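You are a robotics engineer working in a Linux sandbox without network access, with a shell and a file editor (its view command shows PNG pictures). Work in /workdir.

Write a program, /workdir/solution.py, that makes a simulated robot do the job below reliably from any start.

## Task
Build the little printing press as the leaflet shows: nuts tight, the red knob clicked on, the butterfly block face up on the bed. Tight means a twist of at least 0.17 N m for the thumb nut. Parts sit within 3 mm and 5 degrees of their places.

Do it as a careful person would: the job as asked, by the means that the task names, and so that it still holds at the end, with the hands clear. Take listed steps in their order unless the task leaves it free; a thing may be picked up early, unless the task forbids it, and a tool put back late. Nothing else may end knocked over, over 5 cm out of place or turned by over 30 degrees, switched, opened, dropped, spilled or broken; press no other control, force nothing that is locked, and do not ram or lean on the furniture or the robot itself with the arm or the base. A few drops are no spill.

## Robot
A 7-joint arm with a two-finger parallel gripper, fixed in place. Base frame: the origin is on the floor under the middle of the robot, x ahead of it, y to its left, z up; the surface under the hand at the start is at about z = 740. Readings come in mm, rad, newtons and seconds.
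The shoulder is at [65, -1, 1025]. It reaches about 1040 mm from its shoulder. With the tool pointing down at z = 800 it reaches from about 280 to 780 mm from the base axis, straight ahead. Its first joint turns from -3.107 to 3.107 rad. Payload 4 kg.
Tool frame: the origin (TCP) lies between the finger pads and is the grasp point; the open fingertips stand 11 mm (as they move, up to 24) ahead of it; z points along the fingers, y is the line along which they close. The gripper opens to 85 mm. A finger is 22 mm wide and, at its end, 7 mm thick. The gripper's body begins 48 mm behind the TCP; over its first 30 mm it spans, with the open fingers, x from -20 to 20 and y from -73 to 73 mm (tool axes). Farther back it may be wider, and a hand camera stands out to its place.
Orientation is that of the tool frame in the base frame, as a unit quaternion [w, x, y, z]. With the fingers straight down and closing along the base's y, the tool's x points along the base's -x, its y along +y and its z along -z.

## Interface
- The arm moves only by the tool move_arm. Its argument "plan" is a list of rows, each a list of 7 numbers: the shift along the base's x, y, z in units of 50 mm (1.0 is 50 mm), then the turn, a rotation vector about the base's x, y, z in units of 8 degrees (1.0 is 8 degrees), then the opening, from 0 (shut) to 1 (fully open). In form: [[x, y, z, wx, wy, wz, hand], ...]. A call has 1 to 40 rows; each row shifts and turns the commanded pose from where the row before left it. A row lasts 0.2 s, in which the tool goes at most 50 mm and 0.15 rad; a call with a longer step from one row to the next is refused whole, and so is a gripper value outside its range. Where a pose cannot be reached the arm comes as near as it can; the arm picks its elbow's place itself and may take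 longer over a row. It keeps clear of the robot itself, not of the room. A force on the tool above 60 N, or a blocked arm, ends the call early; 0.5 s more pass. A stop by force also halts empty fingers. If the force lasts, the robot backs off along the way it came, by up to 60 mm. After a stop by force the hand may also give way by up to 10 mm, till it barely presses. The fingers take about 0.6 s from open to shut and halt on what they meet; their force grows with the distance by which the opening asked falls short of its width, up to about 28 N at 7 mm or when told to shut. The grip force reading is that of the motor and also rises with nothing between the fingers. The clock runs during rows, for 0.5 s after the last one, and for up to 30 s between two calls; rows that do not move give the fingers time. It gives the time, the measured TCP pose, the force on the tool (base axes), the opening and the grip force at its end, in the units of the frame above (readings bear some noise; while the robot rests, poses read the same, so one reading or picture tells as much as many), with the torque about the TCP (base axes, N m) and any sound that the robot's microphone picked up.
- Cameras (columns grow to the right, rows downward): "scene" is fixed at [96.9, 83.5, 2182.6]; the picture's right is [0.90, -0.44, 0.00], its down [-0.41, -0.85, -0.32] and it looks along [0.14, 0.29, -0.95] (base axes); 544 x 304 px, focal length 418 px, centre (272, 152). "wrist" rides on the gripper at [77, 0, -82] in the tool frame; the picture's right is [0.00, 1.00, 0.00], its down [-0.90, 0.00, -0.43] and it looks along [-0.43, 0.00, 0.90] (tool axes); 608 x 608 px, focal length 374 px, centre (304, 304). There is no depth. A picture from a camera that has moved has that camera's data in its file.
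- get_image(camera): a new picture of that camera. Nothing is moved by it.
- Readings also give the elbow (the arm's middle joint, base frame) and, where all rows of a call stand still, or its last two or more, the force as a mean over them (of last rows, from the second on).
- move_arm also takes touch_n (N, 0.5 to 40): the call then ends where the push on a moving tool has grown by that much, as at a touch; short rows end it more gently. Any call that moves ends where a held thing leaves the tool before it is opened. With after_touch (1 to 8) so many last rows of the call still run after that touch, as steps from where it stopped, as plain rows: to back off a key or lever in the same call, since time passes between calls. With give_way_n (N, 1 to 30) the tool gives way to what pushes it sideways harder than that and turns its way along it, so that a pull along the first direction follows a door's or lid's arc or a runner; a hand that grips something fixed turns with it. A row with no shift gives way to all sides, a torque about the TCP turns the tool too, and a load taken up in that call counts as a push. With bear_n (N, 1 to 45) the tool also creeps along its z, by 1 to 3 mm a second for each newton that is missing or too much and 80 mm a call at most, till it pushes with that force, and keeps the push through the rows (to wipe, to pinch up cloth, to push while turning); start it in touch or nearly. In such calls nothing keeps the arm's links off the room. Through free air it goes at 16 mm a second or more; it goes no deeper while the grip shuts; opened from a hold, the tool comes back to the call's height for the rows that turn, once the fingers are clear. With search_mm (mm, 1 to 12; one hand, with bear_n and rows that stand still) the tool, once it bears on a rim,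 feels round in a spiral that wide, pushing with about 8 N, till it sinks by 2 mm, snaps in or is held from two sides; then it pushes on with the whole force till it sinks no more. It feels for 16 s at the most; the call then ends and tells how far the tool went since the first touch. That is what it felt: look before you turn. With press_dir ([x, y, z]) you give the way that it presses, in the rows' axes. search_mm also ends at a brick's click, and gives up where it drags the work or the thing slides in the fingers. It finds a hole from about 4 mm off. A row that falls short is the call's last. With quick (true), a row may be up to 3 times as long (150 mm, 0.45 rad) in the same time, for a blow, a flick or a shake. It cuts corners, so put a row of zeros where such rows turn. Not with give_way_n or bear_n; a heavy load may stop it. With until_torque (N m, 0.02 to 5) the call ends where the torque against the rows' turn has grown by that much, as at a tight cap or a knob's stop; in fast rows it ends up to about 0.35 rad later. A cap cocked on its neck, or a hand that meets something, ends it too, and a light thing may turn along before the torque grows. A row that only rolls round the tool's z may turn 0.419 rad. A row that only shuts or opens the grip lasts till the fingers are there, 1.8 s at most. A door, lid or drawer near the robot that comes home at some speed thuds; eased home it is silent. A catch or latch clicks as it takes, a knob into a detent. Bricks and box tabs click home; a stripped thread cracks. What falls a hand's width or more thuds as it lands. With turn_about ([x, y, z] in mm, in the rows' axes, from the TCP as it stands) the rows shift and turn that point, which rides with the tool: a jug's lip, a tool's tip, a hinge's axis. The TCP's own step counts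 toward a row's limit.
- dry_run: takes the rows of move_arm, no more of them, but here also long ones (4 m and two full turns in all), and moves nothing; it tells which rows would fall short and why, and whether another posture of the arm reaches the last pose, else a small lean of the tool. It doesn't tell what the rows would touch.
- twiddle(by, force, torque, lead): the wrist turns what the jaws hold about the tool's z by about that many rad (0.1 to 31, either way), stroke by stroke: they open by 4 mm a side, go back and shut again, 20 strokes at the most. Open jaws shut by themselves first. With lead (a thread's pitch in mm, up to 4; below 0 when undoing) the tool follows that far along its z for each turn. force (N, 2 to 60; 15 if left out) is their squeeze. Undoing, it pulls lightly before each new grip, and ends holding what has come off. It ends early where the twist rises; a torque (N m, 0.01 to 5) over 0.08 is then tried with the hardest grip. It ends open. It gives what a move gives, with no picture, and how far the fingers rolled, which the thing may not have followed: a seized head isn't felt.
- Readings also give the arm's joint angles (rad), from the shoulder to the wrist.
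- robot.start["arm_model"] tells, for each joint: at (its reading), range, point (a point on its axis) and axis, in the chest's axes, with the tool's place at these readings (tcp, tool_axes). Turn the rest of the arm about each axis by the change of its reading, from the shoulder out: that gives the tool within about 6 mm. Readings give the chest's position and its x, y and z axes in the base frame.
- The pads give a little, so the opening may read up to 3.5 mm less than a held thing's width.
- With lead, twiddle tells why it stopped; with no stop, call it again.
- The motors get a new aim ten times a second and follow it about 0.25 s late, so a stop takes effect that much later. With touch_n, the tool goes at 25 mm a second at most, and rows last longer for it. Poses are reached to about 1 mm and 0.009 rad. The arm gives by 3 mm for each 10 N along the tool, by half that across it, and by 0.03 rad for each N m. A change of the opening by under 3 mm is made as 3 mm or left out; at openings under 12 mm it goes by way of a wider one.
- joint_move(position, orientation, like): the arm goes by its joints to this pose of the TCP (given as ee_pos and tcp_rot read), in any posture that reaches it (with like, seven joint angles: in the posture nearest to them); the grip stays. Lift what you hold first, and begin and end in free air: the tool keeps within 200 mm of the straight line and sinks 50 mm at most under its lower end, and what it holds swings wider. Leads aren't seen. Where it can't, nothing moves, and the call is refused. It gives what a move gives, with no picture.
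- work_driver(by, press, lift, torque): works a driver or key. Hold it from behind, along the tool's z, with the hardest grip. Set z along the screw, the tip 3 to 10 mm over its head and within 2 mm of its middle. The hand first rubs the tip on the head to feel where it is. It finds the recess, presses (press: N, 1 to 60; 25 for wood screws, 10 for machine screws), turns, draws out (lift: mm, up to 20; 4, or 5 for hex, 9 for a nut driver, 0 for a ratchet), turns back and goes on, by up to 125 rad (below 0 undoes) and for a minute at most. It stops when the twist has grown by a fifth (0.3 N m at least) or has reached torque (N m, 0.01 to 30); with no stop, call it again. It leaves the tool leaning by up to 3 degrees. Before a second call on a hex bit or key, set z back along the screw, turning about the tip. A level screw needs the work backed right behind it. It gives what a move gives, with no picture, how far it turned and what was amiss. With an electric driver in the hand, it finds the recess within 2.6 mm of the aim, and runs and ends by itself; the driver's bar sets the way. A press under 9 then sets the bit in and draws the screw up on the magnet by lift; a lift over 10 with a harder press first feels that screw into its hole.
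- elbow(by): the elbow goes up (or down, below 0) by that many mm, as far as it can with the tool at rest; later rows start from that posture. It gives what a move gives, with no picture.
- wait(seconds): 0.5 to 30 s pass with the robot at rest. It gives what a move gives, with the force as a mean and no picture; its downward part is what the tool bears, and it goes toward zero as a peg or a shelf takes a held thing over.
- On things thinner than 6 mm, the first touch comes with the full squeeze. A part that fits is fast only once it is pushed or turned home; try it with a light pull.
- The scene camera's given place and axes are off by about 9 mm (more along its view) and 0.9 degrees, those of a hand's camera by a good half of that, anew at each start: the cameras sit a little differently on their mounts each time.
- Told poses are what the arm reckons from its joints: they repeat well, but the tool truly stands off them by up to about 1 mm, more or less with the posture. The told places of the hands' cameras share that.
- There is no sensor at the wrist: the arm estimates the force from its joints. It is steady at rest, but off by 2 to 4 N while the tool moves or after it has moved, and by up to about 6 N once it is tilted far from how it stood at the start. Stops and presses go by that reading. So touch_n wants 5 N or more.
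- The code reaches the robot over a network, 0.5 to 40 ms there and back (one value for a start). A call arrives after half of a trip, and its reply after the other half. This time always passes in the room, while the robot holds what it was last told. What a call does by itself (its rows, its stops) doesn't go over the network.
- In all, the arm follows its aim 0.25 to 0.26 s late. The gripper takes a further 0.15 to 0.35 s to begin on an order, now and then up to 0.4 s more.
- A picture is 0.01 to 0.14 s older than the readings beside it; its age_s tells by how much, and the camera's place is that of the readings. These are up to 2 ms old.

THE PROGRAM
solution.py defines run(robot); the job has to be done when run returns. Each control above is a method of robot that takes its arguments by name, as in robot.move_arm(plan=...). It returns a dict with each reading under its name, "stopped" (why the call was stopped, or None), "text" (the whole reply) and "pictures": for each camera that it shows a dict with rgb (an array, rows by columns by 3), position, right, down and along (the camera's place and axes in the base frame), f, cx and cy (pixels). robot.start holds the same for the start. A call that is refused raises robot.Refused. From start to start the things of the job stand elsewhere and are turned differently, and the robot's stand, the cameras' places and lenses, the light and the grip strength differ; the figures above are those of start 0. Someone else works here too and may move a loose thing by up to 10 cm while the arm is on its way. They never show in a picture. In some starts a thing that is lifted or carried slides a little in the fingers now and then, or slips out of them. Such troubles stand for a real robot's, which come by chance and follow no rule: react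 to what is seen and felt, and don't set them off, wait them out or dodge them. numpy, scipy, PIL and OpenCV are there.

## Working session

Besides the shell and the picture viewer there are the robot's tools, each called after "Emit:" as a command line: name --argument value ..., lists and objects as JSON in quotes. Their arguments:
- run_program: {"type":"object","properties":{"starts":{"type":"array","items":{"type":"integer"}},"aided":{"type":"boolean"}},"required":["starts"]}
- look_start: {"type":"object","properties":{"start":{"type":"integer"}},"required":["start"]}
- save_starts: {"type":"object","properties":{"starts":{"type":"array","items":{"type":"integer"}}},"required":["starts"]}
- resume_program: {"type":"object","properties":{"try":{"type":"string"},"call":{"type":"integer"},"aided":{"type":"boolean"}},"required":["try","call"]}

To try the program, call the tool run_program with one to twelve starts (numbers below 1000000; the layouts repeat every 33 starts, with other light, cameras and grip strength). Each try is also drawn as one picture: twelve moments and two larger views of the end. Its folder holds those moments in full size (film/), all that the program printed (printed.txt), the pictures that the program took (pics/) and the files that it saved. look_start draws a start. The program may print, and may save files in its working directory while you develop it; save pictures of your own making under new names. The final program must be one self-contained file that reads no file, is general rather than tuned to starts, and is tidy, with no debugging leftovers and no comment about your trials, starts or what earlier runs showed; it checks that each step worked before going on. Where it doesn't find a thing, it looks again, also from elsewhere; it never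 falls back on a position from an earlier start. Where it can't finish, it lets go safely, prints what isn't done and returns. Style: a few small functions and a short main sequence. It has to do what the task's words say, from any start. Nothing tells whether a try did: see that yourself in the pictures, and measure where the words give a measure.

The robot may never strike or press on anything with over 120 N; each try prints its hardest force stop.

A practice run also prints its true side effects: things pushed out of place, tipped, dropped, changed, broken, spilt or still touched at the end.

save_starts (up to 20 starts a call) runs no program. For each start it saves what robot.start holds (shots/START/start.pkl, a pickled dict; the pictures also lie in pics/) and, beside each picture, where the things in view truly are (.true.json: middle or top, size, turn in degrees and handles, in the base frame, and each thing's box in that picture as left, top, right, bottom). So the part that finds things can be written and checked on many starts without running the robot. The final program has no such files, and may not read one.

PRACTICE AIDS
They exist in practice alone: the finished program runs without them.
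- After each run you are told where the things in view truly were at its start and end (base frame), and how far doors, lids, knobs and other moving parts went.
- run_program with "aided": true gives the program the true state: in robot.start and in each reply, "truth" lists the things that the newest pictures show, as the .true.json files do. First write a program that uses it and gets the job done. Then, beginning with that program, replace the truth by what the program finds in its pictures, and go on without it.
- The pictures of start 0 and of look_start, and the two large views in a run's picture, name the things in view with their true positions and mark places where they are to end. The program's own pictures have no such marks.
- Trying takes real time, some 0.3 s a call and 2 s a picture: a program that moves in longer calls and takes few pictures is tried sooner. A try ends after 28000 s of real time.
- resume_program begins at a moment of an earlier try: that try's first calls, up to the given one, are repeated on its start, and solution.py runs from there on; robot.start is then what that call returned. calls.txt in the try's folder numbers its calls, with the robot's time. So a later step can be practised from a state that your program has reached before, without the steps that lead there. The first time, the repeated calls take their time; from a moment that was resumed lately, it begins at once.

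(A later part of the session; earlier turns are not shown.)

```bash
cd /workdir && cat src/40_fit.py src/45_detect.py
```

```text
# ---------------------------------------------------------------- fitting shapes to pictures


def sample(image, uv):
    uv = uv.astype(np.float32)
    return cv2.remap(image, uv[..., 0], uv[..., 1], cv2.INTER_LINEAR, borderMode=cv2.BORDER_REPLICATE)


class View:
    """A picture, with the camera's pose put right by `skew`; `free` marks what the hand leaves clear."""

    def __init__(self, picture, skew=np.eye(4), opening=None):
        self.f, self.centre = picture["f"], np.array([picture["cx"], picture["cy"]]) - 0.5
        turn = Rotation.from_matrix(np.array([picture[k] for k in ("right", "down", "along")]).T)
        self.told = pose(picture["position"], turn.as_matrix())
        self.T, self.tool = self.told @ skew, self.told @ inv(MOUNT)
        self.image = cv2.GaussianBlur(picture["rgb"].astype(np.float32), (0, 0), 0.7)
        self.covers = [] if opening is None else [(jaws(round(opening)), self.tool)]
        self.free = np.pad(self.beside(self.covers)[4:-4, 4:-4], 4)

    def beside(self, bodies):
        """Which pixels show none of the bodies."""
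        clear = np.ones(self.image.shape[:2], np.uint8)
        for shape, T in bodies:
            for solid in shape.solids:
                cv2.fillConvexPoly(clear, cv2.convexHull(np.int32(self.pixels(apply(T, solid)).clip(-9999, 9999))), 0)
        return cv2.erode(clear, np.ones((11, 11)))

    @cached_property
    def strokes(self):
        """For eight directions, how much (in percent) each pixel speaks for or against an edge that runs that way."""
        light = 20 + cv2.blur(self.image.mean(2), (9, 9))[..., None]
        gx, gy = (cv2.Sobel(self.image, -1, *d) / 8 / light for d in ((1, 0), (0, 1)))
        xx, xy, yy = (gx * gx).sum(2), (gx * gy).sum(2), (gy * gy).sum(2)
        maps = (np.maximum((yy - xx) * np.cos(a) - 2 * xy * np.sin(a), 0) ** 2 / (xx + yy + 1e-9) / (xx + yy + 0.06 ** 2)
                for a in np.arange(8, dtype=np.float32) * np.pi / 4)
        maps = (cv2.GaussianBlur(cv2.dilate(m, np.ones((3, 3))), (0, 0), 1) - 0.3 for m in maps)
        return np.array([np.int8(np.rint(100 * m) * self.free) for m in maps])

    def shows(self, points):
        return sample(self.free, self.pixels(points)) > 0

    def pixels(self, points):
        c = apply(inv(self.T), points)
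        return self.centre + self.f * c[..., :2] / np.maximum(c[..., 2:], 1)

    def outline(self, shape, T, covers=()):
        """Which edge points of the shape show in this picture."""
        eye = self.T[:3, 3]
        index = shape.edges(apply(inv(T), eye))
        uv = self.pixels(apply(T, shape.points[index]))
        index = index[((uv > 5) & (uv < np.array(self.image.shape[1::-1]) - 6)).all(1)]
        for other, U in [*self.covers, *covers]:
            index = index[~other.hides(apply(inv(U) @ T, shape.points[index]), apply(inv(U), eye))]
        return index

    def match(self, points, steps, reach):
        """For edge points: their normals in the picture, the way to the real edge, its strength, their length."""
        uv = self.pixels(points)
        along = self.pixels(points + steps) - uv
        length, along = norm(along, axis=1), unit(along)
        normal = along[:, ::-1] * (1, -1)
        t = np.arange(-np.ceil(2 * reach) - 1.5, np.ceil(2 * reach) + 2, 0.5)
        line = uv[:, None] + t[:, None] * normal[:, None]
        profile = sum(sample(self.image, line + k * along[:, None]) for k in (-1.5, 0, 1.5)) / 3
        g = norm(profile[:, 2:] - profile[:, :-2], axis=2) / (20 + profile.mean((1, 2)))[:, None]
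        before, g, after, t = g[:, :-2], g[:, 1:-1], g[:, 2:], t[2:-2]
        strength = g ** 2 / (g ** 2 + 0.08 ** 2) * (g >= after) * (g > before)
        best = np.arange(len(g)), np.argmax(strength * g ** 0.25 * np.exp(-0.5 * (t / reach) ** 2), axis=1)
        fine = (before - after)[best] / np.minimum((before + after - 2 * g)[best], -1e-6)
        return normal, t[best[1]] + 0.25 * np.clip(fine, -1, 1), strength[best], np.minimum(length, 6)


def edge_equations(view, shape, T, index, reach, focus):
    """How the picture's edges would move with the shape (6 columns) and with the camera on its mount (6 more)."""
    points = apply(T, shape.points[index])
    normal, gap, strength, length = view.match(points, shape.steps[index] @ T[:3, :3].T, reach)
    if focus is not None:
        length *= 0.03 + 1 / (1 + (norm(points - focus, axis=1) / 35) ** 4)
    c = apply(inv(view.T), points)
    g = np.c_[normal, -(normal * c[:, :2]).sum(1) / c[:, 2]] * view.f / c[:, 2:]
    w = g @ view.T[:3, :3].T
    return np.c_[w, np.radians(np.cross(points - T[:3, 3], w)), -g, -np.radians(np.cross(c, g)), gap, strength, length]


def fit(shape, T, views, spread, reaches=(5, 3, 2, 1.5, 1, 1), covers=(), frame=np.eye(4), focus=None, mount=False):
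    """Moves the shape onto the pictures' edges; gives its pose and the share of its edges that were found.

    `spread` is how far it may be from T along and about the frame's axes. With `mount` the views are put right too.
    """
    prior, into = T, np.kron(np.eye(2), frame[:3, :3].T) / np.array(spread)[:, None]
    stiff = np.diag(np.r_[np.zeros(6), np.full(6, 1 if mount else 1e12)])
    stiff[:6, :6] = into.T @ into
    for n, reach in enumerate(reaches):
        if n % 2 == 0:
            shown = [view.outline(shape, T, covers) for view in views]
        rows = [edge_equations(v, shape, T, index, reach, focus) for v, index in zip(views, shown) if len(index)]
        if not rows:
            return T, 0.0
        A, gap, strength, length = np.split(np.concatenate(rows), (12, 13, 14), axis=1)
        x, pull = np.zeros((12, 1)), stiff @ np.r_[offset(T, prior), np.zeros(6)][:, None]
        for _ in range(4):
            w = strength * length / 4 / (1 + ((A @ x - gap) / (0.6 * reach)) ** 2)
            x = np.linalg.solve(A.T @ (A * w) + stiff, A.T @ (w * gap) + pull)
        T = nudge(T, x[:6, 0])
        for view in views if mount else ():
            view.T = view.T @ pose(x[6:9, 0], x[9:, 0])
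    return T, float((strength * length * np.exp(-0.5 * (A @ x - gap) ** 2)).sum() / length.sum())


def scan(shape, poses, shifts, views, most=60):
    """How well the pictures' edges bear out each of the poses at each of the shifts."""
    score = np.zeros((len(poses), len(shifts)))
    for view in views:
        moves, (_, rows, columns) = np.float32(shifts @ view.T[:3, :3]).T[:, None], view.strokes.shape
        for row, T in zip(score, poses):
            index = shape.edges(apply(inv(T), view.T[:3, 3]))
            stride = 1 + len(index) // most
            points, steps = apply(T, shape.points[index[::stride]]), shape.steps[index[::stride]] @ T[:3, :3].T
            along = view.pixels(points + steps) - view.pixels(points)
            way = np.int32(np.round(heading(along.T) / 22.5))[:, None] % 8
            x, y, z = np.float32(apply(inv(view.T), points)).T[..., None] + moves
            u, v = (np.int32(np.clip(view.f * c / np.maximum(z, 1) + float(middle + 0.5), 0, size - 1))
                    for c, middle, size in zip((x, y), view.centre, (columns, rows)))
            length = np.float32(stride * np.minimum(norm(along, axis=1), 12))
            row += length @ view.strokes.ravel()[(way * rows + v) * columns + u]
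    return score / (100 * len(views))


def seek(shape, poses, shifts, views, spread, covers=(), most=60, frame=np.eye(4)):
    """The best of the poses and shifts, fitted; and the share of its edges that were found."""
    score = scan(shape, poses, shifts, views, most)
    i, j = np.unravel_index(score.argmax(), score.shape)
    return fit(shape, pose(shifts[j]) @ poses[i], views, spread, (4, 3, 2, 1.5, 1, 1), covers, frame)
# ---------------------------------------------------------------- finding things in pictures

LOOSE, LEVEL = (5, 5, 3, 5, 5, 8), (5, 5, 0.01, 0.01, 0.01, 5)


class Thing:
    """A part and its pose; `place` is its pose in the frame of the base, once it is built in."""

    def __init__(self, kind, T, quality=1.0, merit=0.0):
        self.kind, self.T, self.quality, self.merit, self.place = kind, T, quality, merit, None


def grid(xs, ys, z):
    return np.stack([*np.meshgrid(xs, ys), np.full((len(ys), len(xs)), z)], -1)


def lattice(x, y, step, levels=(0,)):
    return np.array(list(product(np.arange(-x, x + 0.1, step), np.arange(-y, y + 0.1, step), levels)))


def mosaic(views, maps, points):
    """The mean of the views' maps at these points, over the views that show them."""
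    seen = [view.shows(points) for view in views]
    total = sum(sample(image, view.pixels(points)) * s for view, image, s in zip(views, maps, seen))
    return np.float32(total / np.maximum(sum(seen), 1)), np.float32(sum(seen) > 0)


def guess_board(views):
    """The board: a yellowish oblong on a grey ground, with its long side towards the robot."""
    warmth = [(v.image[..., 0] - v.image[..., 2]) / (v.image[..., 0] + v.image[..., 2] + 20) for v in views]
    around = np.pad(np.zeros((68, 158), np.float32), 5, constant_values=-1)
    inside = np.pad(np.ones((64, 154), np.float32), 7)
    found = []
    for yaw in np.arange(-180, 30, 1.5):
        points = apply(pose(turn=Z * yaw), grid(np.arange(-750, 750, 5), np.arange(130, 950, 5), BOARD_TOP))
        image, seen = mosaic(views, warmth, points)
        score = sum(cv2.matchTemplate(image.clip(0, 0.25), k, cv2.TM_CCORR)
                    / (cv2.matchTemplate(seen, abs(k), cv2.TM_CCORR) + 0.2 * abs(k).sum()) for k in (inside, around))
        _, best, _, (i, j) = cv2.minMaxLoc(score)
        found.append((best, pose(points[j + 38:j + 40, i + 83:i + 85].mean((0, 1)), Z * yaw)))
    return max(found, key=lambda f: f[0])[1]


def find_board(guess, views):
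    poses = [guess @ pose(turn=Z * a) for a in np.arange(-5, 5.1, 0.5)]
    return seek(BOARD, poses, lattice(54, 54, 3), views, LEVEL, most=200)[0]


def find_leaflet(board, views):
    """The leaflet leans on its stand behind the board."""
    poses = [board @ pose((0, 240, -9), Z * a) @ pose(turn=X * 61) for a in np.arange(-24, 24.1, 1)]
    return seek(LEAFLET, poses, lattice(141, 33, 3) @ board[:3, :3].T, views, (5, 5, 0.01, 0.3, 0.3, 2), most=300)[0]


def board_colour(board, views):
    points = apply(board, grid(np.arange(-370, 370, 10), np.arange(-150, 150, 10), 0))
    return np.median(np.concatenate([sample(v.image, v.pixels(points))[v.shows(points)] for v in views]), axis=0)


def painted(view, colour, wood):
    """Which pixels have the colour."""
    r, g, b = np.log((view.image + 8) / (wood + 8)).transpose(2, 0, 1)
    return np.float32(np.all([(low < c) & (c < high) for c, (low, high) in zip((r - g, g - b, (r + g + b) / 3), colour)], 0))


def spots(kind, colour, views, wood, area, known=()):
    """The middles of the most marked patches of the colour in the area, a grid of points 2 mm apart."""
    points = area + Z * min(kind.shape.high[2], 25)
    image, _ = mosaic(views, [painted(view, colour, wood) * view.beside(known) for view in views], points)
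    near, far = (cv2.GaussianBlur(image, (0, 0), kind.size / k, borderType=cv2.BORDER_REPLICATE) for k in (14, 5))
    blobs = near - far
    peaks = (blobs == cv2.dilate(blobs, np.ones((9, 9)))) & (blobs > 0.015)
    return points[peaks][np.argsort(-blobs[peaks])[:14]]


def supports(spot, reach, obstacles):
    """The heights at which a thing near the spot may lie or lean."""
    tops = np.unique(relief(spot + lattice(reach, reach, reach / 2), obstacles)[:, 2].round())[:3]
    return np.r_[tops, (tops[1:] + tops[:-1]) / 2]


def resting(kind, up, yaw, at):
    """The part's pose when it rests at this point with its direction `up` pointing up."""
    T = pose(turn=Z * yaw) @ pose(turn=swing(up, Z))
    return pose(at - Z * apply(T, kind.shape.corners)[:, 2].min()) @ T


def upright(kind, T):
    """The same part, described so that first its own z, then its x, points as far up as its symmetry allows."""
    T = max((T @ turn for turn in kind.turns), key=lambda U: U[2, :3] @ (0.5, 0.4, 1))
    if kind.axis is X:
        return T @ pose(turn=X * heading(T[2, [2, 1]] * (1, -1)))
    return T @ pose(turn=Z * heading(T[2])) if kind.axis is Z else T


def sighting(kind, T, quality, views):
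    merit = quality ** 2 * scan(kind.shape, [T], O[None], views, 999)[0, 0] * len(views) ** 0.5
    return Thing(kind, upright(kind, T), quality, merit)


def locate(kind, spot, views, ground, bodies):
    """For each way up that such a part may lie near the spot, its likeliest pose."""
    views = [view for view in views if view.shows(spot + box(16, 16, 0)[None]).all()]
    views = sorted(views, key=lambda view: norm(view.T[:3, 3] - spot)
                   + 999 * any(s.hides(apply(inv(T), [spot]), apply(inv(T), view.T[:3, 3]))[0] for s, T in bodies))[:4]
    reach = min(6 + kind.size / 5, 28)
    shifts = lattice(reach, reach, 2.3, supports(spot, min(kind.size / 3, 20), ground + bodies))
    for up in kind.rests if views else ():
        count = 1 if kind.axis is not None and abs(kind.axis @ up) > 0.99 else int(10 + 0.7 * kind.size)
        poses = [resting(kind, up, 360 * i / count, spot * (1, 1, 0)) for i in range(count)]
        yield sighting(kind, *seek(kind.shape, poses, shifts, views, LOOSE, bodies), views)


def solids(things):
    return [(thing.kind.shape, thing.T) for thing in things]


def choose(sightings, wanted, bodies):
    """The best sightings of the wanted parts, of which no two overlap."""
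    chosen = []
    for thing in sorted(sightings, key=lambda thing: -thing.merit):
        if (thing.quality > 0.45 and sum(t.kind is thing.kind for t in chosen) < wanted.count(thing.kind)
                and clearance(thing.kind.shape, thing.T, bodies + solids(chosen), 0) > -2.5):
            chosen.append(thing)
    return chosen


def find_parts(wanted, views, wood, area, ground, leaflet, known):
    """Tries the kinds of each colour at the patches of that colour, till all are clearly seen."""
    found = []
    for colour in (TEAL, NAVY, WHITE, RED, BLUE, STEEL, BRASS):
        missing = [k for i, k in enumerate(wanted)
                   if colour in k.colours and wanted[:i].count(k) >= sum(t.kind is k for t in found)]
        if not missing:
            continue
        alike = leaflet + solids(t for t in known + found if colour in t.kind.colours)
        bodies, sightings, chosen = solids(known + found), [], []
        for spot in spots(min(missing, key=lambda k: k.size), colour, views, wood, area, alike):
            if all(shape.distance(apply(inv(T), [spot])) > 3 for shape, T in solids(found + chosen)):
                sightings += [t for kind in dict.fromkeys(missing) for t in locate(kind, spot, views, ground, bodies)]
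                chosen = choose(sightings, missing, bodies)
            if sum(thing.quality > 0.6 and thing.merit > 35 for thing in chosen) == len(missing):
                break
        found += chosen
    return found
```

```bash
cd /workdir && cat src/50_cell.py src/60_plan.py
```

```text
# ---------------------------------------------------------------- the work place

CRUISE = 897.0
CLOSE_IN = (14, 10, 8, 6, 4, 3, 2, 2, 1.5, 1, 1, 1)
ROUND_THE_BASE = ((260, -140, 0), (230, -90, -15), (300, -45, 20), (230, 0, -15), (300, 45, 20), (230, 90, -15), (260, 140, 0))


def viewpoint(target, distance, head, lean):
    """The tool's pose that shows the target in the part of the picture that the fingers leave free."""
    camera = down(head, lean) @ MOUNT
    return pose(target - apply(camera, distance * unit(np.array([0, -0.15, 1])))) @ down(head, lean)


class Cell:
    """The arm, its camera, and what is known of the things on the table."""

    def __init__(self, robot):
        self.robot, self.arm, self.skew = robot, Arm(robot), np.eye(4)
        self.board, self.wood, self.base = None, None, None
        self.ground, self.leaflet, self.things = [], [], []
        self.hold = None

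    def bodies(self, but=None):
        return solids(thing for thing in [self.base, *self.things] if thing and thing is not but)

    def holds(self):
        return self.arm.reply["opening"] > self.hold.width - 6

    def loose(self):
        return [thing for thing in self.things if thing.place is None]

    def built(self, at):
        return next((t for t in self.things if t.place is not None and np.allclose(t.place[:3, 3], at)), None)

    def topside(self, kind, T):
        """A nut or a bar looks the same either way up, so its top is taken to be where it was.

        One that is first seen on its side has tipped off the board, and its top faces away from there.
        """
        at = apply(inv(self.board), T[:3, 3])
        tops = [t.T[:3, 2] for t in self.things if t.kind is kind and apart(t.T, T) < 20 and abs(t.T[:3, 2] @ T[:3, 2]) > 0.7]
        top = tops[0] if tops else Z + self.board[:3, :3] @ unit((at - at.clip(BOARD.low, BOARD.high)) * (1, 1, 0)) / 2
        return T @ OVER if kind in (NUT, BAR) and top @ T[:3, 2] < 0 else T

    def room(self, tool, opening, but=None, enough=12.0):
        return clearance(hand(round(opening)), tool, self.ground + self.leaflet + self.bodies(but), enough)

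    def set_board(self, T):
        self.board, self.ground = T, [(shape, T) for shape in (TABLE, BOARD, CRADLES)]

    def set_base(self, T):
        for thing in self.things:
            if thing.place is not None:
                thing.T = T @ inv(self.base.T) @ thing.T
        self.base.T = T

    def raised(self, T, level=CRUISE):
        """The pose lifted till the hand and what it holds pass over everything, and drawn in to stay within reach."""
        points = np.r_[hand(0).corners, hand(85).corners]
        if self.hold:
            points = np.r_[points, apply(self.hold.T, self.hold.kind.shape.corners)]
        for _ in range(100):
            T = pose(Z * max(0, level - apply(T, points)[:, 2].min())) @ T
            span, _, flex, _ = posture(T)
            if span < 723.5 and flex < 112:
                break
            T = nudge(T, np.r_[-3 * unit((T[:3, 3] - SHOULDER) * (1, 1, 0)), swing(T[:3, 2], -Z) / 20 * (flex >= 112)])
        return T

    def travel(self, goal, opening=0):
        """Up, over and slowly down; the fingers go to their opening on the way over."""
        arm = self.arm
        if arm.wound():
            with suppress(Trouble):
                arm.follow([self.raised(arm.aim, CRUISE + 90)])
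            arm.unwind(arm.aim)
        if apart(self.raised(arm.aim), arm.aim) > 3:
            arm.follow([self.raised(arm.aim)])
        arm.opening = opening
        over = self.raised(goal)
        arm.follow(arc(arm.aim, over), rest=2 * np.allclose(over, goal))
        if not np.allclose(over, goal):
            arm.follow([goal], step=13, rest=2)

    def snap(self):
        picture = self.robot.get_image(camera="wrist")["pictures"]["wrist"]
        return View(picture, self.skew, self.arm.reply["opening"])

    def look(self, target, distance, turn=0, lean=0):
        """A picture of the target, from as near the wished turn and lean as the arm gets."""
        choices = product(range(-90, 91, 15), range(-20, 51, 5), (0, 40, 80))
        for dt, dl, dd in sorted(choices, key=lambda d: abs(d[0]) + 2 * abs(d[1]) + d[2]):
            T = viewpoint(target, distance + dd, bearing(target) + turn + dt, lean + dl)
            if reachable(T) and self.room(T, 85, enough=20) >= 20:
                self.travel(T, 85)
                return self.snap()
        raise Trouble("a place can't be looked at")

    def sweep(self, turn):
        """Pictures of the whole board and the table round it."""
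        row = range(-360, 361, 180)
        places = [(x, -100, 0) for x in row] + [(x, 110, 0) for x in row[::-1]]
        return [self.look(apply(self.board, at), 330, turn, 10) for at in places]

    def area(self, things=()):
        """Points on whatever a loose part may lie on."""
        points = apply(self.board, grid(np.arange(-500, 500, 2), np.arange(-204, 280, 2), 0))
        return relief(points, self.ground + solids(things))

    def find_base(self, views):
        seen = [thing for spot in spots(BASE, BLACK, views, self.wood, self.area()[20:190, 90:-90])[:3]
                for thing in locate(BASE, spot, views, self.ground[:2], [])]
        if not seen:
            raise Trouble("the base wasn't found")
        return max(seen, key=lambda thing: thing.merit)

    def explore(self, turn):
        """Finds the board, the base and the leaflet, and how the camera sits on its mount."""
        pictures = self.robot.start["pictures"]
        self.set_board(guess_board([View(pictures["scene"]), View(pictures["wrist"], opening=85)]))
        self.arm.unwind(pose(self.arm.T[:3, 3]) @ down(bearing(self.arm.T[:3, 3])))
        views = self.sweep(turn)
        self.set_board(find_board(self.board, views))
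        self.wood, self.leaflet = board_colour(self.board, views), [(LEAFLET, find_leaflet(self.board, views))]
        self.base = self.find_base(views)
        views += [self.look(apply(self.base.T, Z * 60), *how) for how in ROUND_THE_BASE]
        level = resting(BASE, Z, heading(self.base.T[:3, 0]), self.base.T[:3, 3] * (1, 1, 0) + Z * BOARD_TOP)
        self.base.T, quality = fit(BASE.shape, level, views, (20, 20, 0.01, 0.01, 0.01, 10), CLOSE_IN, mount=True)
        note("calibration", round(quality, 2))
        if quality < 0.55:
            raise Trouble("the base wasn't seen well")
        self.skew = inv(views[0].told) @ views[0].T
        self.set_board(find_board(self.board, views[:10]))
        self.leaflet = [(LEAFLET, find_leaflet(self.board, views[:10]))]
        return views

    def take_stock(self, views):
        """Finds the parts that are not yet built in."""
        press = [self.base] + [thing for thing in self.things if thing.place is not None]
        wanted = [kind for kind, at in STEPS if not self.built(at)]
        found = find_parts(wanted, views, self.wood, self.area(press), self.ground, self.leaflet, press)
        self.things = press[1:] + [Thing(thing.kind, self.topside(thing.kind, thing.T)) for thing in found]
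        note("found", len(self.things))

    def survey(self, turn):
        views = self.sweep(turn)
        T, quality = fit(BASE.shape, self.base.T, views, LEVEL, covers=self.bodies(self.base))
        if quality < 0.5:
            T = self.find_base(views).T
            T = max((T @ turn for turn in BASE.turns), key=lambda U: U[:3, 0] @ self.base.T[:3, 0])
        self.set_base(T)
        self.take_stock(views)
# ---------------------------------------------------------------- choosing grasps

FACES = np.r_[np.eye(3), -np.eye(3)]


def back(tool, distance):
    return tool @ pose(-Z * distance)


def opening_for(width):
    return min(width + 14, 85)


def within_reach(tool):
    return tool[2, 2] < -0.45 and reachable(tool) and reachable(back(tool, 45))


def strain(tool):
    """Grows as the wrist comes near the end of its roll, or near lying straight."""
    _, _, flex, roll = posture(tool)
    return abs(roll) / 60 + max(30 - flex, 0) / 5


def leeway(cell, thing, tool, width):
    """How much room the hand has, up to 6 mm, to come in open and to shut there; below zero where it can't."""
    if not within_reach(tool) or cell.room(tool, width, thing, 1) < 0.8:
        return -1
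    others = cell.bodies(thing) + cell.leaflet + cell.ground[2:]
    return min(clearance(hand(opening_for(width)), back(tool, d), others, 7.5) for d in (0, 20, 45)) - 1.5


def way_in(kind, base):
    """The direction from which a part goes into its place."""
    return base[:3, 0] if kind is KNOB else Z


def ways_to_build(kind, grip, goal):
    """The poses in which the part fills its place and that the arm reaches with this grasp."""
    hover = pose(way_in(kind, goal) * (kind.entry + 20))
    targets = [goal @ spin for spin in kind.spins]
    return [T for T in targets if within_reach(T @ grip) and reachable(hover @ T @ grip)]


def plan_build(cell, thing, T, goal):
    """The best grasp that takes the part from the pose T into its place, and the pose that it gets there."""
    kind, options = thing.kind, []
    for grip in kind.grasps if T[2, 2] > 0.995 else ():
        targets = ways_to_build(kind, grip, goal)
        room = leeway(cell, thing, T @ grip, kind.grip) if targets else -1
        options += [(strain(U @ grip) + strain(T @ grip) / 2 - 30 * U[2, 2] - room, grip, U) for U in targets if room > 0]
    for _, grip, target in sorted(options, key=lambda option: option[0]):
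        if cell.room(target @ grip, kind.grip + 6, thing, 1) > 0:
            return grip, target
    return None


def free_spots(cell, thing):
    """The places on the board with most room round them, at an easy reach."""
    points = apply(cell.board, grid(np.arange(-400, 401, 5), np.arange(-175, 176, 5), 0))
    rise = relief(points, cell.ground + cell.bodies(thing))[..., 2] - BOARD_TOP
    gap, wide = (5 * cv2.distanceTransform(np.uint8(flat), cv2.DIST_L2, 5) for flat in (abs(rise) < 1, rise < 45))
    stretch = abs(norm((points - SHOULDER)[..., :2], axis=2) - 520)
    score = np.minimum(gap, wide - 30).clip(max=70) - stretch / 20 - np.maximum(stretch - 140, 0)
    score[gap < thing.kind.size / 3] = -999
    for _ in range(5):
        best = points.reshape(-1, 3)[score.argmax()]
        score[norm(points - best, axis=2) < 50] = -999
        yield best


def places(cell, thing, grip, width, rest):
    """Free places at which the hand can leave the part lying as in the pose `rest`."""
    for at, yaw in product(free_spots(cell, thing), sorted(range(-180, 180, 30), key=abs)):
        T = pose(at, Z * (bearing(at) + yaw - heading((rest @ grip)[:3, 0]))) @ rest
        if (within_reach(T @ grip) and clearance(thing.kind.shape, T, cell.bodies(thing) + cell.ground[2:], 15) >= 15
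                and leeway(cell, thing, T @ grip, width) > 4):
            yield T


def pinches(kind, T):
    """The grasps within reach for a part that lies in the pose T, each with its width and its drawbacks."""
    up = T[2, :3]
    for (point, closing, width), side, lean in product(kind.pinches, SIDES, range(-60, 61, 5)):
        approach = apply(pose(turn=closing * lean), unit(closing * (up @ closing) - up))
        if abs(up @ closing) < 0.45 and within_reach(T @ grasp(point, closing * side, approach, width, 0)):
            cost = (lean / 20) ** 2 + 10 * abs(up @ closing) + norm(point) / 10 + 3 * (width != kind.grip)
            for depth, aside in product((12, 8, 5, 3, 1, -1), (0, -3, 3, -6, 6)):
                grip = grasp(point, closing * side, approach, width, depth) @ pose(X * aside)
                yield grip, width, cost + abs(aside) / 3 + 0.8 * max(6 - depth, 0)


def fits(kind, grip, width):
    """Whether only the pads touch the part in this grasp."""
    return clearance(jaws(width + 5), back(grip, -5), [(kind.shape, np.eye(4))], 2) > 1.5


def grounded(kind, T, level):
    return pose(Z * (level - apply(T, kind.shape.corners)[:, 2].min())) @ T


def settled(kind, T):
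    """The pose in which a part comes to lie that is let go on the board in the pose T."""
    up = max(FACES, key=lambda up: T[2, :3] @ up)
    return upright(kind, grounded(kind, nudge(T, np.r_[O, swing(T[:3, :3] @ up, Z)]), BOARD_TOP))


def ways_to_lay(kind, grip, width, least):
    """Poses more upright than `least` in which this grasp can leave the part on level ground, with their drawbacks."""
    for flat in (resting(kind, up, 0, O) for up in FACES if up[2] > least):
        closing, approach = (flat @ grip)[:3, 1:3].T
        tilt = np.clip(angle(approach, -Z) - 25, 0, kind.tips * (flat[2, 2] > 0.9))
        if abs(closing[2]) < 0.1 and angle(approach, -Z) - tilt < 63:
            rest = grounded(kind, pose(turn=unit(swing(approach, -Z)) * tilt) @ flat, 0)
            drop = max(1.2 - apply(rest @ grip, hand(width).corners)[:, 2].min(), 0)
            if drop < 3.5:
                yield pose(Z * drop) @ rest, drop + (angle(rest[:3, :3] @ grip[:3, 2], -Z) / 25) ** 2 - 100 * flat[2, 2]


def shifts(cell, thing, T, least):
    """Grasps that lift the part from the pose T, with poses to lay it down in that are more upright than `least`."""
    kind, ground = thing.kind, relief(T[:3, 3] + lattice(15, 15, 15), cell.ground[:2])[:, 2].min()
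    options = [(cost + more, grip, width, rest) for grip, width, cost in pinches(kind, T)
               if apply(T @ grip, jaws(width).corners)[:, 2].min() > ground + 1
               for rest, more in ways_to_lay(kind, grip, width, least)]
    tried = []
    for _, grip, width, rest in sorted(options, key=lambda option: option[0]):
        turns = np.r_[grip[:3, 1:3], rest[:3, 1:3]]
        if not any(np.allclose(turns, old) for old in tried):
            if fits(kind, grip, width) and leeway(cell, thing, T @ grip, width) > 0:
                tried.append(turns)
                yield grip, width, rest


def plan_shift(cell, thing, T, goal, least=-2):
    """A grasp, its width, and a free place to set the part down at, from where it can be righted or built in."""
    for grip, width, rest in islice(shifts(cell, thing, T, least), 12):
        for place in islice(places(cell, thing, grip, width, rest), 16):
            lying = settled(thing.kind, place)
            if plan_build(cell, thing, lying, goal) or plan_shift(cell, thing, lying, goal, lying[2, 2] + 0.5):
                return grip, width, place
    return None
```

```bash
cd /workdir && cat src/70_skills.py src/80_main.py; cat dev/hook.py dev/m_full.py dev/m_drop.py dev/m_probe.py
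```

```text
# ---------------------------------------------------------------- taking and placing

THREAD, TORQUES = 5.8, (0.3, 0.3, 0.3, 0.3, 0.25, 0.21)


class Hold:
    """A part in the fingers: its width there, its pose T in the tool's frame, and the two poses at the taking."""

    def __init__(self, thing, width, T):
        self.thing, self.kind, self.width, self.T = thing, thing.kind, width, T
        self.source, self.tool = thing.T, thing.T @ inv(T)


def levelled(cell, thing, T, views):
    """The pose set exactly level and on the ground, where the part lies so."""
    kind, up = thing.kind, max(FACES, key=lambda up: T[2, :3] @ up)
    if angle(T[:3, :3] @ up, Z) > 5:
        return T
    T = nudge(T, np.r_[O, swing(T[:3, :3] @ up, Z)])
    for U in (grounded(kind, T, level) for level in (TABLE_TOP, BOARD_TOP)):
        if apart(T, U) < 3.5:
            T = fit(kind.shape, U, views, LEVEL, (2, 1.5, 1, 1), cell.bodies(thing))[0]
    return pose(T[:3, 3], cell.board[:3, :3]) if kind is NUT and up[2] > 0 else T


def examine(cell, thing):
    """Looks at a part from close by, from two sides: at the knob from both its faces, to see which has the hub."""
    kind, spot, others = thing.kind, thing.T[:3, 3], cell.bodies(thing)
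    sides = [(heading(thing.T[:3, 0] * s) - bearing(spot), -10) if kind is KNOB else (50 * s, 0) for s in SIDES]
    views = [cell.look(spot, 160 + kind.size, *side) for side in sides]
    rivals = {t.kind for t in cell.loose() if t.kind.colours[0] == kind.colours[0]}
    seen = [t for rival in rivals for t in locate(rival, spot, views, cell.ground, others)]
    seen.append(sighting(kind, *fit(kind.shape, thing.T, views, LOOSE, covers=others), views))
    best = max(seen, key=lambda t: t.merit)
    note("examine", kind.name, best.kind.name, round(best.quality, 2), round(best.merit), np.round(offset(thing.T, best.T)[:3], 1), round(angle(best.T[:3, 2], Z)))
    if best.kind is not kind or best.quality < 0.5 or best.merit < 30:
        raise Trouble(f"the {kind.name} is no longer where it was")
    seen = [sighting(kind, *fit(kind.shape, best.T @ turn, views, LOOSE, covers=others), views) for turn in kind.likenesses]
    note("likenesses", sorted({(round(t.merit), round(angle(t.T[:3, 2], best.T[:3, 2]) / 90), round(angle(t.T[:3, 0], best.T[:3, 0]) / 90)) for t in seen})[::-1][:6])
    thing.T = levelled(cell, thing, cell.topside(kind, max(seen, key=lambda t: t.merit).T), views)


def seize(cell, thing, grip, width):
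    """Grasps the part, after a last look at it."""
    arm, kind = cell.arm, thing.kind
    cell.travel(back(thing.T @ grip, 45), opening_for(width))
    spread = (3, 3, 0.02, 0.02, 0.02, 0.02 if kind is NUT else 3)
    T, quality = fit(kind.shape, thing.T, [cell.snap()], spread, covers=cell.bodies(thing))
    note("last look", round(quality, 2), np.round(offset(thing.T, T), 1))
    if quality < 0.4:
        raise Trouble(f"the {kind.name} is no longer where it was")
    thing.T, tool = T, T @ grip
    arm.follow([back(tool, 42)], step=13)
    blocked = arm.push(42 * tool[:3, 2], 8) and apart(arm.T, tool) > 2
    if blocked or not -4.5 < arm.grip(0) - width < 2.5:
        note("opening", arm.reply["opening"], blocked, np.round(offset(tool, arm.T), 1))
        arm.grip(opening_for(width))
        arm.follow([back(tool, 45)], step=13)
        raise Trouble(f"the fingers missed the {kind.name}")
    cell.hold = Hold(thing, width, nudge(inv(grip), offset(inv(grip), inv(arm.T) @ T) * (1, 0, 1, 0, 1, 0)))


def take(cell, thing, grip, width):
    seize(cell, thing, grip, width)
    if cell.arm.push(Z * 25, 16):
        release(cell)
        raise Trouble(f"the {thing.kind.name} is stuck")


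def release(cell):
    arm, hold = cell.arm, cell.hold
    hold.thing.T, cell.hold = arm.T @ hold.T, None
    arm.grip(hold.width + 6)
    arm.follow([back(arm.aim, 45)], step=13, rest=1)


def see_held(hold, view):
    """Finds how the part sits in the fingers: as it was grasped, unless a slide explains the picture clearly better."""
    shape, T = hold.kind.shape, view.tool @ hold.T
    kept = fit(shape, T, [view], (2, 0.3, 0.02, 0.2, 0.02, 0.2), (4, 3, 2, 1.5, 1, 1), frame=view.tool)
    pivot = view.tool @ pose(Z * (fingertip(hold.width) - 6))
    poses = [pivot @ pose(turn=Y * a) @ inv(pivot) @ T for a in range(-24, 25, 2)]
    moves = lattice(9, 0, 1, np.arange(-3, 15)) @ view.tool[:3, :3].T
    slid = seek(shape, poses, moves, [view], (3, 0.3, 3, 0.2, 3, 0.2), frame=view.tool)
    U, quality = slid if slid[1] > kept[1] + 0.1 else kept
    note("held", "SLID" * (U is slid[0]), *[f"{q:.2f} {np.round(offset(hold.T, inv(view.tool) @ V)[[0, 2, 4]], 1)}" for V, q in (kept, slid)])
    hold.thing.T, hold.T = U, inv(view.tool) @ U
    return quality


def usable(cell, tool):
    """Whether the hand can get there with what it holds."""
    span, _, flex, _ = posture(tool)
    return span < 728 and flex < 115 and cell.room(tool, cell.hold.width, cell.hold.thing, 1) > -1


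def set_down(cell, T, tool):
    """Leaves the held part in the pose T; where it has slid too far for that, with the tool in its planned pose."""
    arm, hold = cell.arm, cell.hold
    cell.travel(pose(Z * 40) @ tool)
    see_held(hold, cell.snap())
    arm.follow([pose(Z * 30) @ (T @ inv(hold.T) if usable(cell, T @ inv(hold.T)) else tool)], step=13)
    arm.push(Z * -30.5, 6)
    release(cell)


def put_back(cell):
    """Takes what is still in the fingers back to where it came from."""
    if cell.hold and cell.hold.thing.place is not None:
        release(cell)
    if cell.hold and cell.holds():
        set_down(cell, cell.hold.source, cell.hold.tool)
    cell.hold = None


def fetch(cell, kind, at):
    """Takes such a part by a grasp that will put it in its place, and gives that place.

    Where need be, the part is first turned or brought nearer, or a neighbour is moved out of the way.
    """
    for _ in range(7):
        goal = cell.base.T @ pose(at)
        parts = sorted((t for t in cell.loose() if t.kind is kind), key=lambda t: apart(t.T, goal))
        if not parts:
            raise Trouble(f"no {kind.name} was found")
        neighbours = [t for t in cell.loose() if t.kind is not kind and apart(t.T, parts[0].T) < (kind.size + t.kind.size) / 2 + 25]
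        for thing in parts + sorted(neighbours, key=lambda t: apart(t.T, parts[0].T)):
            examine(cell, thing)
            plan = thing.kind is kind and plan_build(cell, thing, thing.T, goal)
            if plan:
                take(cell, thing, plan[0], kind.grip)
                return inv(cell.base.T) @ plan[1]
            plan = plan_shift(cell, thing, thing.T, goal if thing.kind is kind else cell.base.T @ pose(dict(STEPS)[thing.kind]))
            if plan:
                grip, width, T = plan
                note("shift", thing.kind.name, width, round(angle(T[:3, 2], Z)), round(angle((thing.T @ grip)[:3, 2], -Z)), round(angle((T @ grip)[:3, 2], -Z)))
                take(cell, thing, grip, width)
                set_down(cell, T, T @ grip)
                thing.T = settled(thing.kind, thing.T)
                break
        else:
            break
    raise Trouble(f"the {kind.name} can't be taken")


# ---------------------------------------------------------------- building the press


def see_base(cell, views, site=None):
    """Fits the base anew, best near the site."""
    T, quality = fit(BASE.shape, cell.base.T, views, (4, 4, 0.02, 0.01, 0.01, 0.5), covers=cell.bodies(cell.base), focus=site)
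    note("base", round(quality, 2), np.round(offset(cell.base.T, T)[[0, 1, 5]], 1))
    if quality < 0.4:
        raise Trouble("the base is no longer where it was")
    cell.set_base(T)


def guide_for(cell, kind, place):
    """The built-in part that a bearing or the knob has to fit."""
    guides = [t for t in cell.things if t.kind is {BEARING: FRAME, KNOB: DRIVE}.get(kind)]
    return min(guides, key=lambda t: apart(t.place, place), default=None)


def see_stub(cell, place):
    """Finds the end of the drive roller, which the knob will hide."""
    roller, site = guide_for(cell, KNOB, place), (cell.base.T @ place)[:3, 3]
    views = [cell.look(site, 190, heading(cell.base.T[:3, 0]) - bearing(site) + turn) for turn in (-35, 35)]
    see_base(cell, views)
    roller.T, quality = fit(DRIVE.shape, cell.base.T @ roller.place, views, (1, 1, 1, 0.01, 0.01, 0.01), covers=cell.bodies(roller), focus=site)
    note("stub", round(quality, 2), np.round(offset(roller.place, inv(cell.base.T) @ roller.T), 1))


def sight(cell, place):
    """From a picture of the held part and the press: the tool's pose with the part in its place."""
    view, hold, kind = cell.snap(), cell.hold, cell.hold.kind
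    if not cell.holds() or see_held(hold, view) < 0.4:
        raise Trouble(f"the {kind.name} has slipped")
    see_base(cell, [view], (cell.base.T @ place)[:3, 3] + Z * (kind.entry + kind.shape.low[2]) * (kind is not KNOB))
    goal, guide = cell.base.T @ place, guide_for(cell, kind, place)
    if guide:
        nominal = cell.base.T @ guide.place
        if kind is BEARING:
            guide.T, _ = fit(FRAME.shape, nominal, [view], (1, 1, 0.02, 0.02, 0.02, 1), covers=cell.bodies(guide), focus=goal[:3, 3])
        goal = guide.T @ inv(nominal) @ goal
    if not usable(cell, goal @ inv(hold.T)):
        raise Trouble(f"the {kind.name} sits badly in the fingers")
    return goal @ inv(hold.T)


def work_in(arm, kind, tool, way):
    """Pushes the held part in; where it catches, presses a little, or feels for the hole. Gives the way that is left."""
    def left():
        return way @ offset(tool, arm.T)[:3]
    for attempt in range(5):
        arm.push(way * -(left() + 1), 7)
        note("insert", kind.name, attempt, round(left(), 1), np.round(offset(tool, arm.T), 1), arm.reply["contact_force"], arm.heard)
        caught = left()
        if caught < kind.seat:
            break
        arm.push(way * -3.5, 10)
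        note("press", round(caught - left(), 1))
        if left() > caught - 2:
            arm.feel(-way)
    return left()


def click_on(arm, tool, way):
    """Pushes the knob home till it is heard to snap, and draws the roller back to its middle."""
    for force in (12, 18, 25):
        if not arm.heard:
            arm.push(way * -(2 + force / 3), force)
            note("push", force, round(way @ offset(tool, arm.T)[:3], 1), arm.reply["contact_force"], arm.heard)
    arm.follow([tool], step=2)
    note("pull", round(way @ offset(tool, arm.T)[:3], 1), arm.reply["contact_force"], arm.heard)
    return "snap" in arm.heard and "pop" not in arm.heard


def insert(cell, place):
    """Brings the held part into its place. A nut that sinks past the thread is upside down and comes out again."""
    arm, hold, kind = cell.arm, cell.hold, cell.hold.kind
    way = way_in(kind, cell.base.T)
    cell.travel(pose(way * (kind.entry + 20)) @ cell.base.T @ place @ inv(hold.T))
    tool = sight(cell, place)
    arm.follow([pose(way * (kind.entry + 5)) @ tool], step=5, rest=1)
    arm.heard = ""
    with suppress(Trouble):
        left = work_in(arm, kind, tool, way)
        if kind is NUT and left < THREAD / 2:
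            hold.T, hold.source = hold.T @ OVER, hold.source @ OVER
        elif left < kind.seat and (kind is not KNOB or click_on(arm, tool, way)):
            hold.thing.place = place
            return
    note("out", arm.reply["stopped"])
    arm.follow([pose(way * (kind.entry + 10)) @ tool], step=8)
    raise Trouble(f"the {kind.name} doesn't go into its place")


def tighten(cell, nut):
    """Runs a nut down its thread, with a fresh low grip for each run of strokes, till the twist holds."""
    arm, left = cell.arm, THREAD
    at = (cell.base.T @ nut.place)[:3, 3] + Z * (fingertip(NUT.grip) - 4)
    cell.travel(pose(at + Z * 45) @ down(bearing(at)), NUT.grip + 8)
    for torque in TORQUES:
        tool = pose(at + Z * np.clip(left, 0, 2.6)) @ down(heading(arm.aim[:3, 0]))
        arm.follow([tool], step=8, rest=1)
        turn, firm = arm.screw(torque)
        left -= turn / (2 * np.pi)
        note("twiddle", turn, firm, arm.reply["ee_pos"], arm.heard)
        if firm or not turn:
            break
    arm.follow([back(arm.aim, 45)], step=13)
    if not firm:
        nut.place = nut.place if turn else None
        raise Trouble("a thumb nut doesn't come tight")


def centre(cell, bed):
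    """Slides the bed along its supports till it is seen to lie in the middle."""
    ends = [grasp(Y * 86 * s, X * side, -Z, BED.grip, 2) for s in SIDES for side in SIDES]
    for _ in range(3):
        views = [cell.look(bed.T[:3, 3], 260, turn) for turn in (-50, 50)]
        see_base(cell, views)
        goal = cell.base.T @ bed.place
        bed.T, quality = seek(BED.shape, [goal], lattice(0, 9, 1) @ goal[:3, :3].T, views, LEVEL, cell.bodies(bed))
        miss = goal[:3, 1] * (goal[:3, 1] @ offset(bed.T, goal)[:3])
        grips = [grip for grip in ends if leeway(cell, bed, bed.T @ grip, BED.grip) > 0]
        note("centre", np.round(offset(bed.place, inv(cell.base.T) @ bed.T), 1), round(quality, 2), len(grips))
        if norm(miss) < 1.2 or quality < 0.5 or not grips:
            return
        seize(cell, bed, min(grips, key=lambda grip: strain(bed.T @ grip)), BED.grip)
        cell.arm.shift(miss)
        release(cell)


def misfit(kind, T, goal):
    """How far any corner of the part is from where it belongs."""
    corners = kind.shape.corners if kind.axis is None else np.outer(kind.shape.corners @ kind.axis, kind.axis)
    return norm(apply(T, corners) - apply(goal, corners), axis=1).max()


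def seated(cell, thing):
    """Whether the part is seen to sit in its place, from one side or another."""
    kind = thing.kind
    for turn in (0, 60, -60):
        views = [cell.look(thing.T[:3, 3], 230, turn)]
        see_base(cell, views, thing.T[:3, 3])
        goal = cell.base.T @ thing.place
        thing.T, quality = fit(kind.shape, goal, views, (2, 2, 0.7, 1.5, 1.5, 2), covers=cell.bodies(thing))
        note("SEATED", kind.name, np.round(offset(thing.place, inv(cell.base.T) @ thing.T), 1), round(quality, 2), round(misfit(kind, thing.T, goal), 1))
        if quality > 0.4 and misfit(kind, thing.T, goal) < 3.5:
            return True
    return False


def build(cell, kind, at):
    """One step of the leaflet, or what is left of it."""
    if not cell.built(at):
        if kind is KNOB:
            see_stub(cell, pose(at))
        insert(cell, fetch(cell, kind, at))
        release(cell)
    thing = cell.built(at)
    if kind is NUT:
        tighten(cell, thing)
    if kind is BED:
        centre(cell, thing)
    if not seated(cell, thing) and kind is not NUT:
        thing.place = None
        raise Trouble(f"the {kind.name} doesn't sit in its place")


def front(cell, views):
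    """The base serves either way round. The knob goes to the side with the yellow splash, if the arm reaches there."""
    def merit(T):
        splash = apply(T, grid(np.arange(45, 60), np.arange(-82, -70), 15.7))
        knobs = [T @ pose(dict(STEPS)[KNOB] + X * margin) for margin in (-6, 6)]
        return (all(any(ways_to_build(KNOB, grip, knob) for grip in KNOB.grasps) for knob in knobs)
                + mosaic(views, [painted(view, BRASS, cell.wood) for view in views], splash)[0].mean())
    return max((cell.base.T @ turn for turn in BASE.turns), key=merit)
# ---------------------------------------------------------------- the main sequence

TURNS = (0, 35, -35, 15, -15)


def prepare(cell):
    """Finds the base and the parts; where that fails, looks again with the hand turned."""
    for turn in TURNS:
        with suppress(Trouble, cell.robot.Refused):
            views = cell.explore(turn)
            cell.base.T = front(cell, views)
            return cell.take_stock(views)
    raise Trouble("the base wasn't found")


def persist(cell, kind, at):
    """Does a step; after a mishap, frees the hand, looks the table over, and does it again."""
    for turn in (None, *TURNS, *TURNS):
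        save_state(cell, len(cell.things) - len(cell.loose()))
        try:
            if turn is not None:
                put_back(cell)
                cell.survey(turn)
            return build(cell, kind, at)
        except (Trouble, cell.robot.Refused) as trouble:
            why = str(trouble)
            note("TROUBLE", kind.name, why)
    raise Trouble(why)


def inspect(cell):
    """Looks at the finished press and reports any part that is out of its place."""
    views = [cell.look(apply(cell.base.T, Z * 80), 250, turn) for turn in (-60, 0, 60)]
    cell.set_base(fit(BASE.shape, cell.base.T, views, LEVEL, covers=cell.bodies(cell.base))[0])
    for thing in cell.things:
        goal = cell.base.T @ thing.place
        T, quality = fit(thing.kind.shape, goal, views, (2, 2, 2, 2, 2, 2), covers=cell.bodies(thing))
        note("END", thing.kind.name, np.round(offset(thing.place, inv(cell.base.T) @ T), 1), round(quality, 2))
        if quality < 0.3 or misfit(thing.kind, T, goal) > 4:
            print(f"Not sure: a {thing.kind.name} isn't seen in its place.")


def run(robot):
    cell, steps = Cell(robot), list(STEPS)
    try:
        prepare(cell)
        while steps:
            persist(cell, *steps[0])
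            steps.pop(0)
        inspect(cell)
    except (Trouble, robot.Refused) as trouble:
        print(f"Stopped: {trouble}. Not done:", ", ".join(kind.name for kind, _ in steps) or "the last look")
        with suppress(Trouble, robot.Refused):
            put_back(cell)
    with suppress(Trouble, robot.Refused):
        cell.arm.follow([cell.raised(cell.arm.aim, CRUISE + 60)])


# ================================================================ development only
import pickle as _pickle, base64 as _b64, time as _time, traceback as _tb
KINDS_BY_NAME = {"side frame": FRAME, "drive roller": DRIVE, "press bed": BED, "top roller": ROLLER, "bearing block": BEARING,
                 "bridge bar": BAR, "thumb nut": NUT, "drive knob": KNOB, "butterfly printing block": BLOCK}
_ALL = {k.name: k for k in KINDS_BY_NAME.values()}
LOG = dict(calls=[], fits=[], states=[], truth=[])


class Recorder:
    def __init__(self, robot):
        self._r, self.start, self.Refused, self.n = robot, robot.start, robot.Refused, 0
        LOG["truth"].append((0, robot.start.get("truth")))

    def __getattr__(self, name):
        f = getattr(self._r, name)

        def call(**k):
            r = f(**k)
            self.n += 1
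            for p in (r.get("pictures") or {}).values():
                p["n"] = self.n
            if r.get("truth"):
                LOG["truth"].append((self.n, r["truth"]))
            LOG["calls"].append((self.n, name, {a: (b if a != "plan" else np.float32(b)) for a, b in k.items()},
                                 {a: b for a, b in r.items() if a not in ("pictures", "truth")}))
            return r
        return call


_View_init = View.__init__


def _init(self, picture, *a, **k):
    _View_init(self, picture, *a, **k)
    self.n = picture.get("n", 0)


View.__init__ = _init
_fit = fit


def _shape_name(shape):
    return next((n for n, k in _ALL.items() if k.shape is shape), "base" if shape is BASE.shape else "other")


def fit(shape, T, views, *a, **k):
    U, q = _fit(shape, T, views, *a, **k)
    import sys
    LOG["fits"].append((sys._getframe(1).f_code.co_name, _shape_name(shape), T, U, q, [(v.n, v.T.copy()) for v in views]))
    return U, q


def save_state(cell, step):
    s = dict(step=step, n=cell.robot.n, skew=cell.skew, board=cell.board, base=cell.base.T, aim=cell.arm.aim, opening=cell.arm.opening, wood=cell.wood,
             leaflet=cell.leaflet[0][1], things=[(t.kind.name, t.T, t.place) for t in cell.things])
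    LOG["states"].append(_pickle.loads(_pickle.dumps(s)))


def load_state(cell, s):
    cell.skew, cell.base, cell.wood, cell.leaflet = s["skew"], Thing(BASE, s["base"]), s["wood"], [(LEAFLET, s["leaflet"])]
    cell.arm.aim, cell.arm.opening = s["aim"], s["opening"]
    cell.set_board(s["board"])
    cell.things = []
    for name, T, place in s["things"]:
        cell.things.append(Thing(_ALL[name], T)); cell.things[-1].place = place


def note(*a):
    last = next((c for c in LOG["calls"][::-1] if "time_s" in c[3]), (0, 0, 0, dict(time_s=0)))
    LOG.setdefault("notes", []).append(f"{len(LOG['calls'])} t{last[3]['time_s']:.0f} " + " ".join(str(x) for x in a))


def dump():
    _pickle.dump(LOG, open("log.pkl", "wb"))
    open("notes.txt", "w").write("\n".join(LOG.get("notes", [])) + "\n")


np.set_printoptions(suppress=True, linewidth=200)


_run = run


def run(robot):
    try:
        _run(Recorder(robot))
    except Exception:
        note(_tb.format_exc()); print(_tb.format_exc()[-500:])
    print(sum("TROUBLE" in n for n in LOG["notes"]), "troubles")
    dump()


def run(robot):
    """practice only: lets each kind fall once and sees whether it is taken up again"""
    global build
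    cell, dropped, out = Cell(Recorder(robot)), set(), []

    def build(cell, kind, at):
        fetch(cell, kind, at)
        if kind not in dropped:
            dropped.add(kind)
            cell.arm.shift(Z * (60 + 40 * np.random.rand()), 30)
            cell.arm.grip(cell.hold.width + 8)
            cell.hold = None
            cell.arm.opening = 0
            raise Trouble("dropped")
        cell.arm.shift(Z * -25)
        release(cell)
    try:
        prepare(cell)
        for kind in (KNOB, BLOCK, BAR, NUT, BEARING, BED, ROLLER, DRIVE, FRAME):
            n = len(LOG["notes"])
            try:
                persist(cell, kind, dict(STEPS)[kind])
                res = "ok"
            except Trouble as why:
                res = "FAILED"
                put_back(cell)
            out.append(f"{kind.name} {res} t{sum('TROUBLE' in x for x in LOG['notes'][n:]) - 1} s{sum('shift' in x for x in LOG['notes'][n:])}")
            dump()
    except Exception:
        note(_tb.format_exc()); print(_tb.format_exc()[-500:])
    print("; ".join(out))
    dump()


# practice only: rights nuts the wrong way on purpose, and measures the first nut's breakaway torque
_topside, _tighten, _probed = Cell.topside, tighten, []


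def topside(self, kind, T):
    U = _topside(self, kind, T)
    known = any(t.kind is kind and apart(t.T, T) < 20 for t in self.things)
    return U @ OVER if kind is NUT and not known and abs(T[2, 2]) < 0.3 else U


def tighten(cell, nut):
    _tighten(cell, nut)
    if not _probed:
        _probed.append(1)
        arm = cell.arm
        arm.follow([arm.aim @ pose(Z * 45)], step=8, rest=1)
        arm.grip(0)
        cell.snap()
        m = [arm.reply["moment"][2]]
        for i in range(12):
            arm.send([np.r_[O, Z * 0.7], np.zeros(6)])
            m.append(arm.reply["moment"][2])
        cell.snap()
        note("PROBE", m)
        arm.aim = arm.T
        arm.grip(31)
        arm.follow([back(arm.aim, 45)], step=13)
        _tighten(cell, nut)


Cell.topside = topside


_run = run


def run(robot):
    try:
        _run(Recorder(robot))
    except Exception:
        note(_tb.format_exc()); print(_tb.format_exc()[-500:])
    print(sum("TROUBLE" in n for n in LOG["notes"]), "troubles")
    dump()
```

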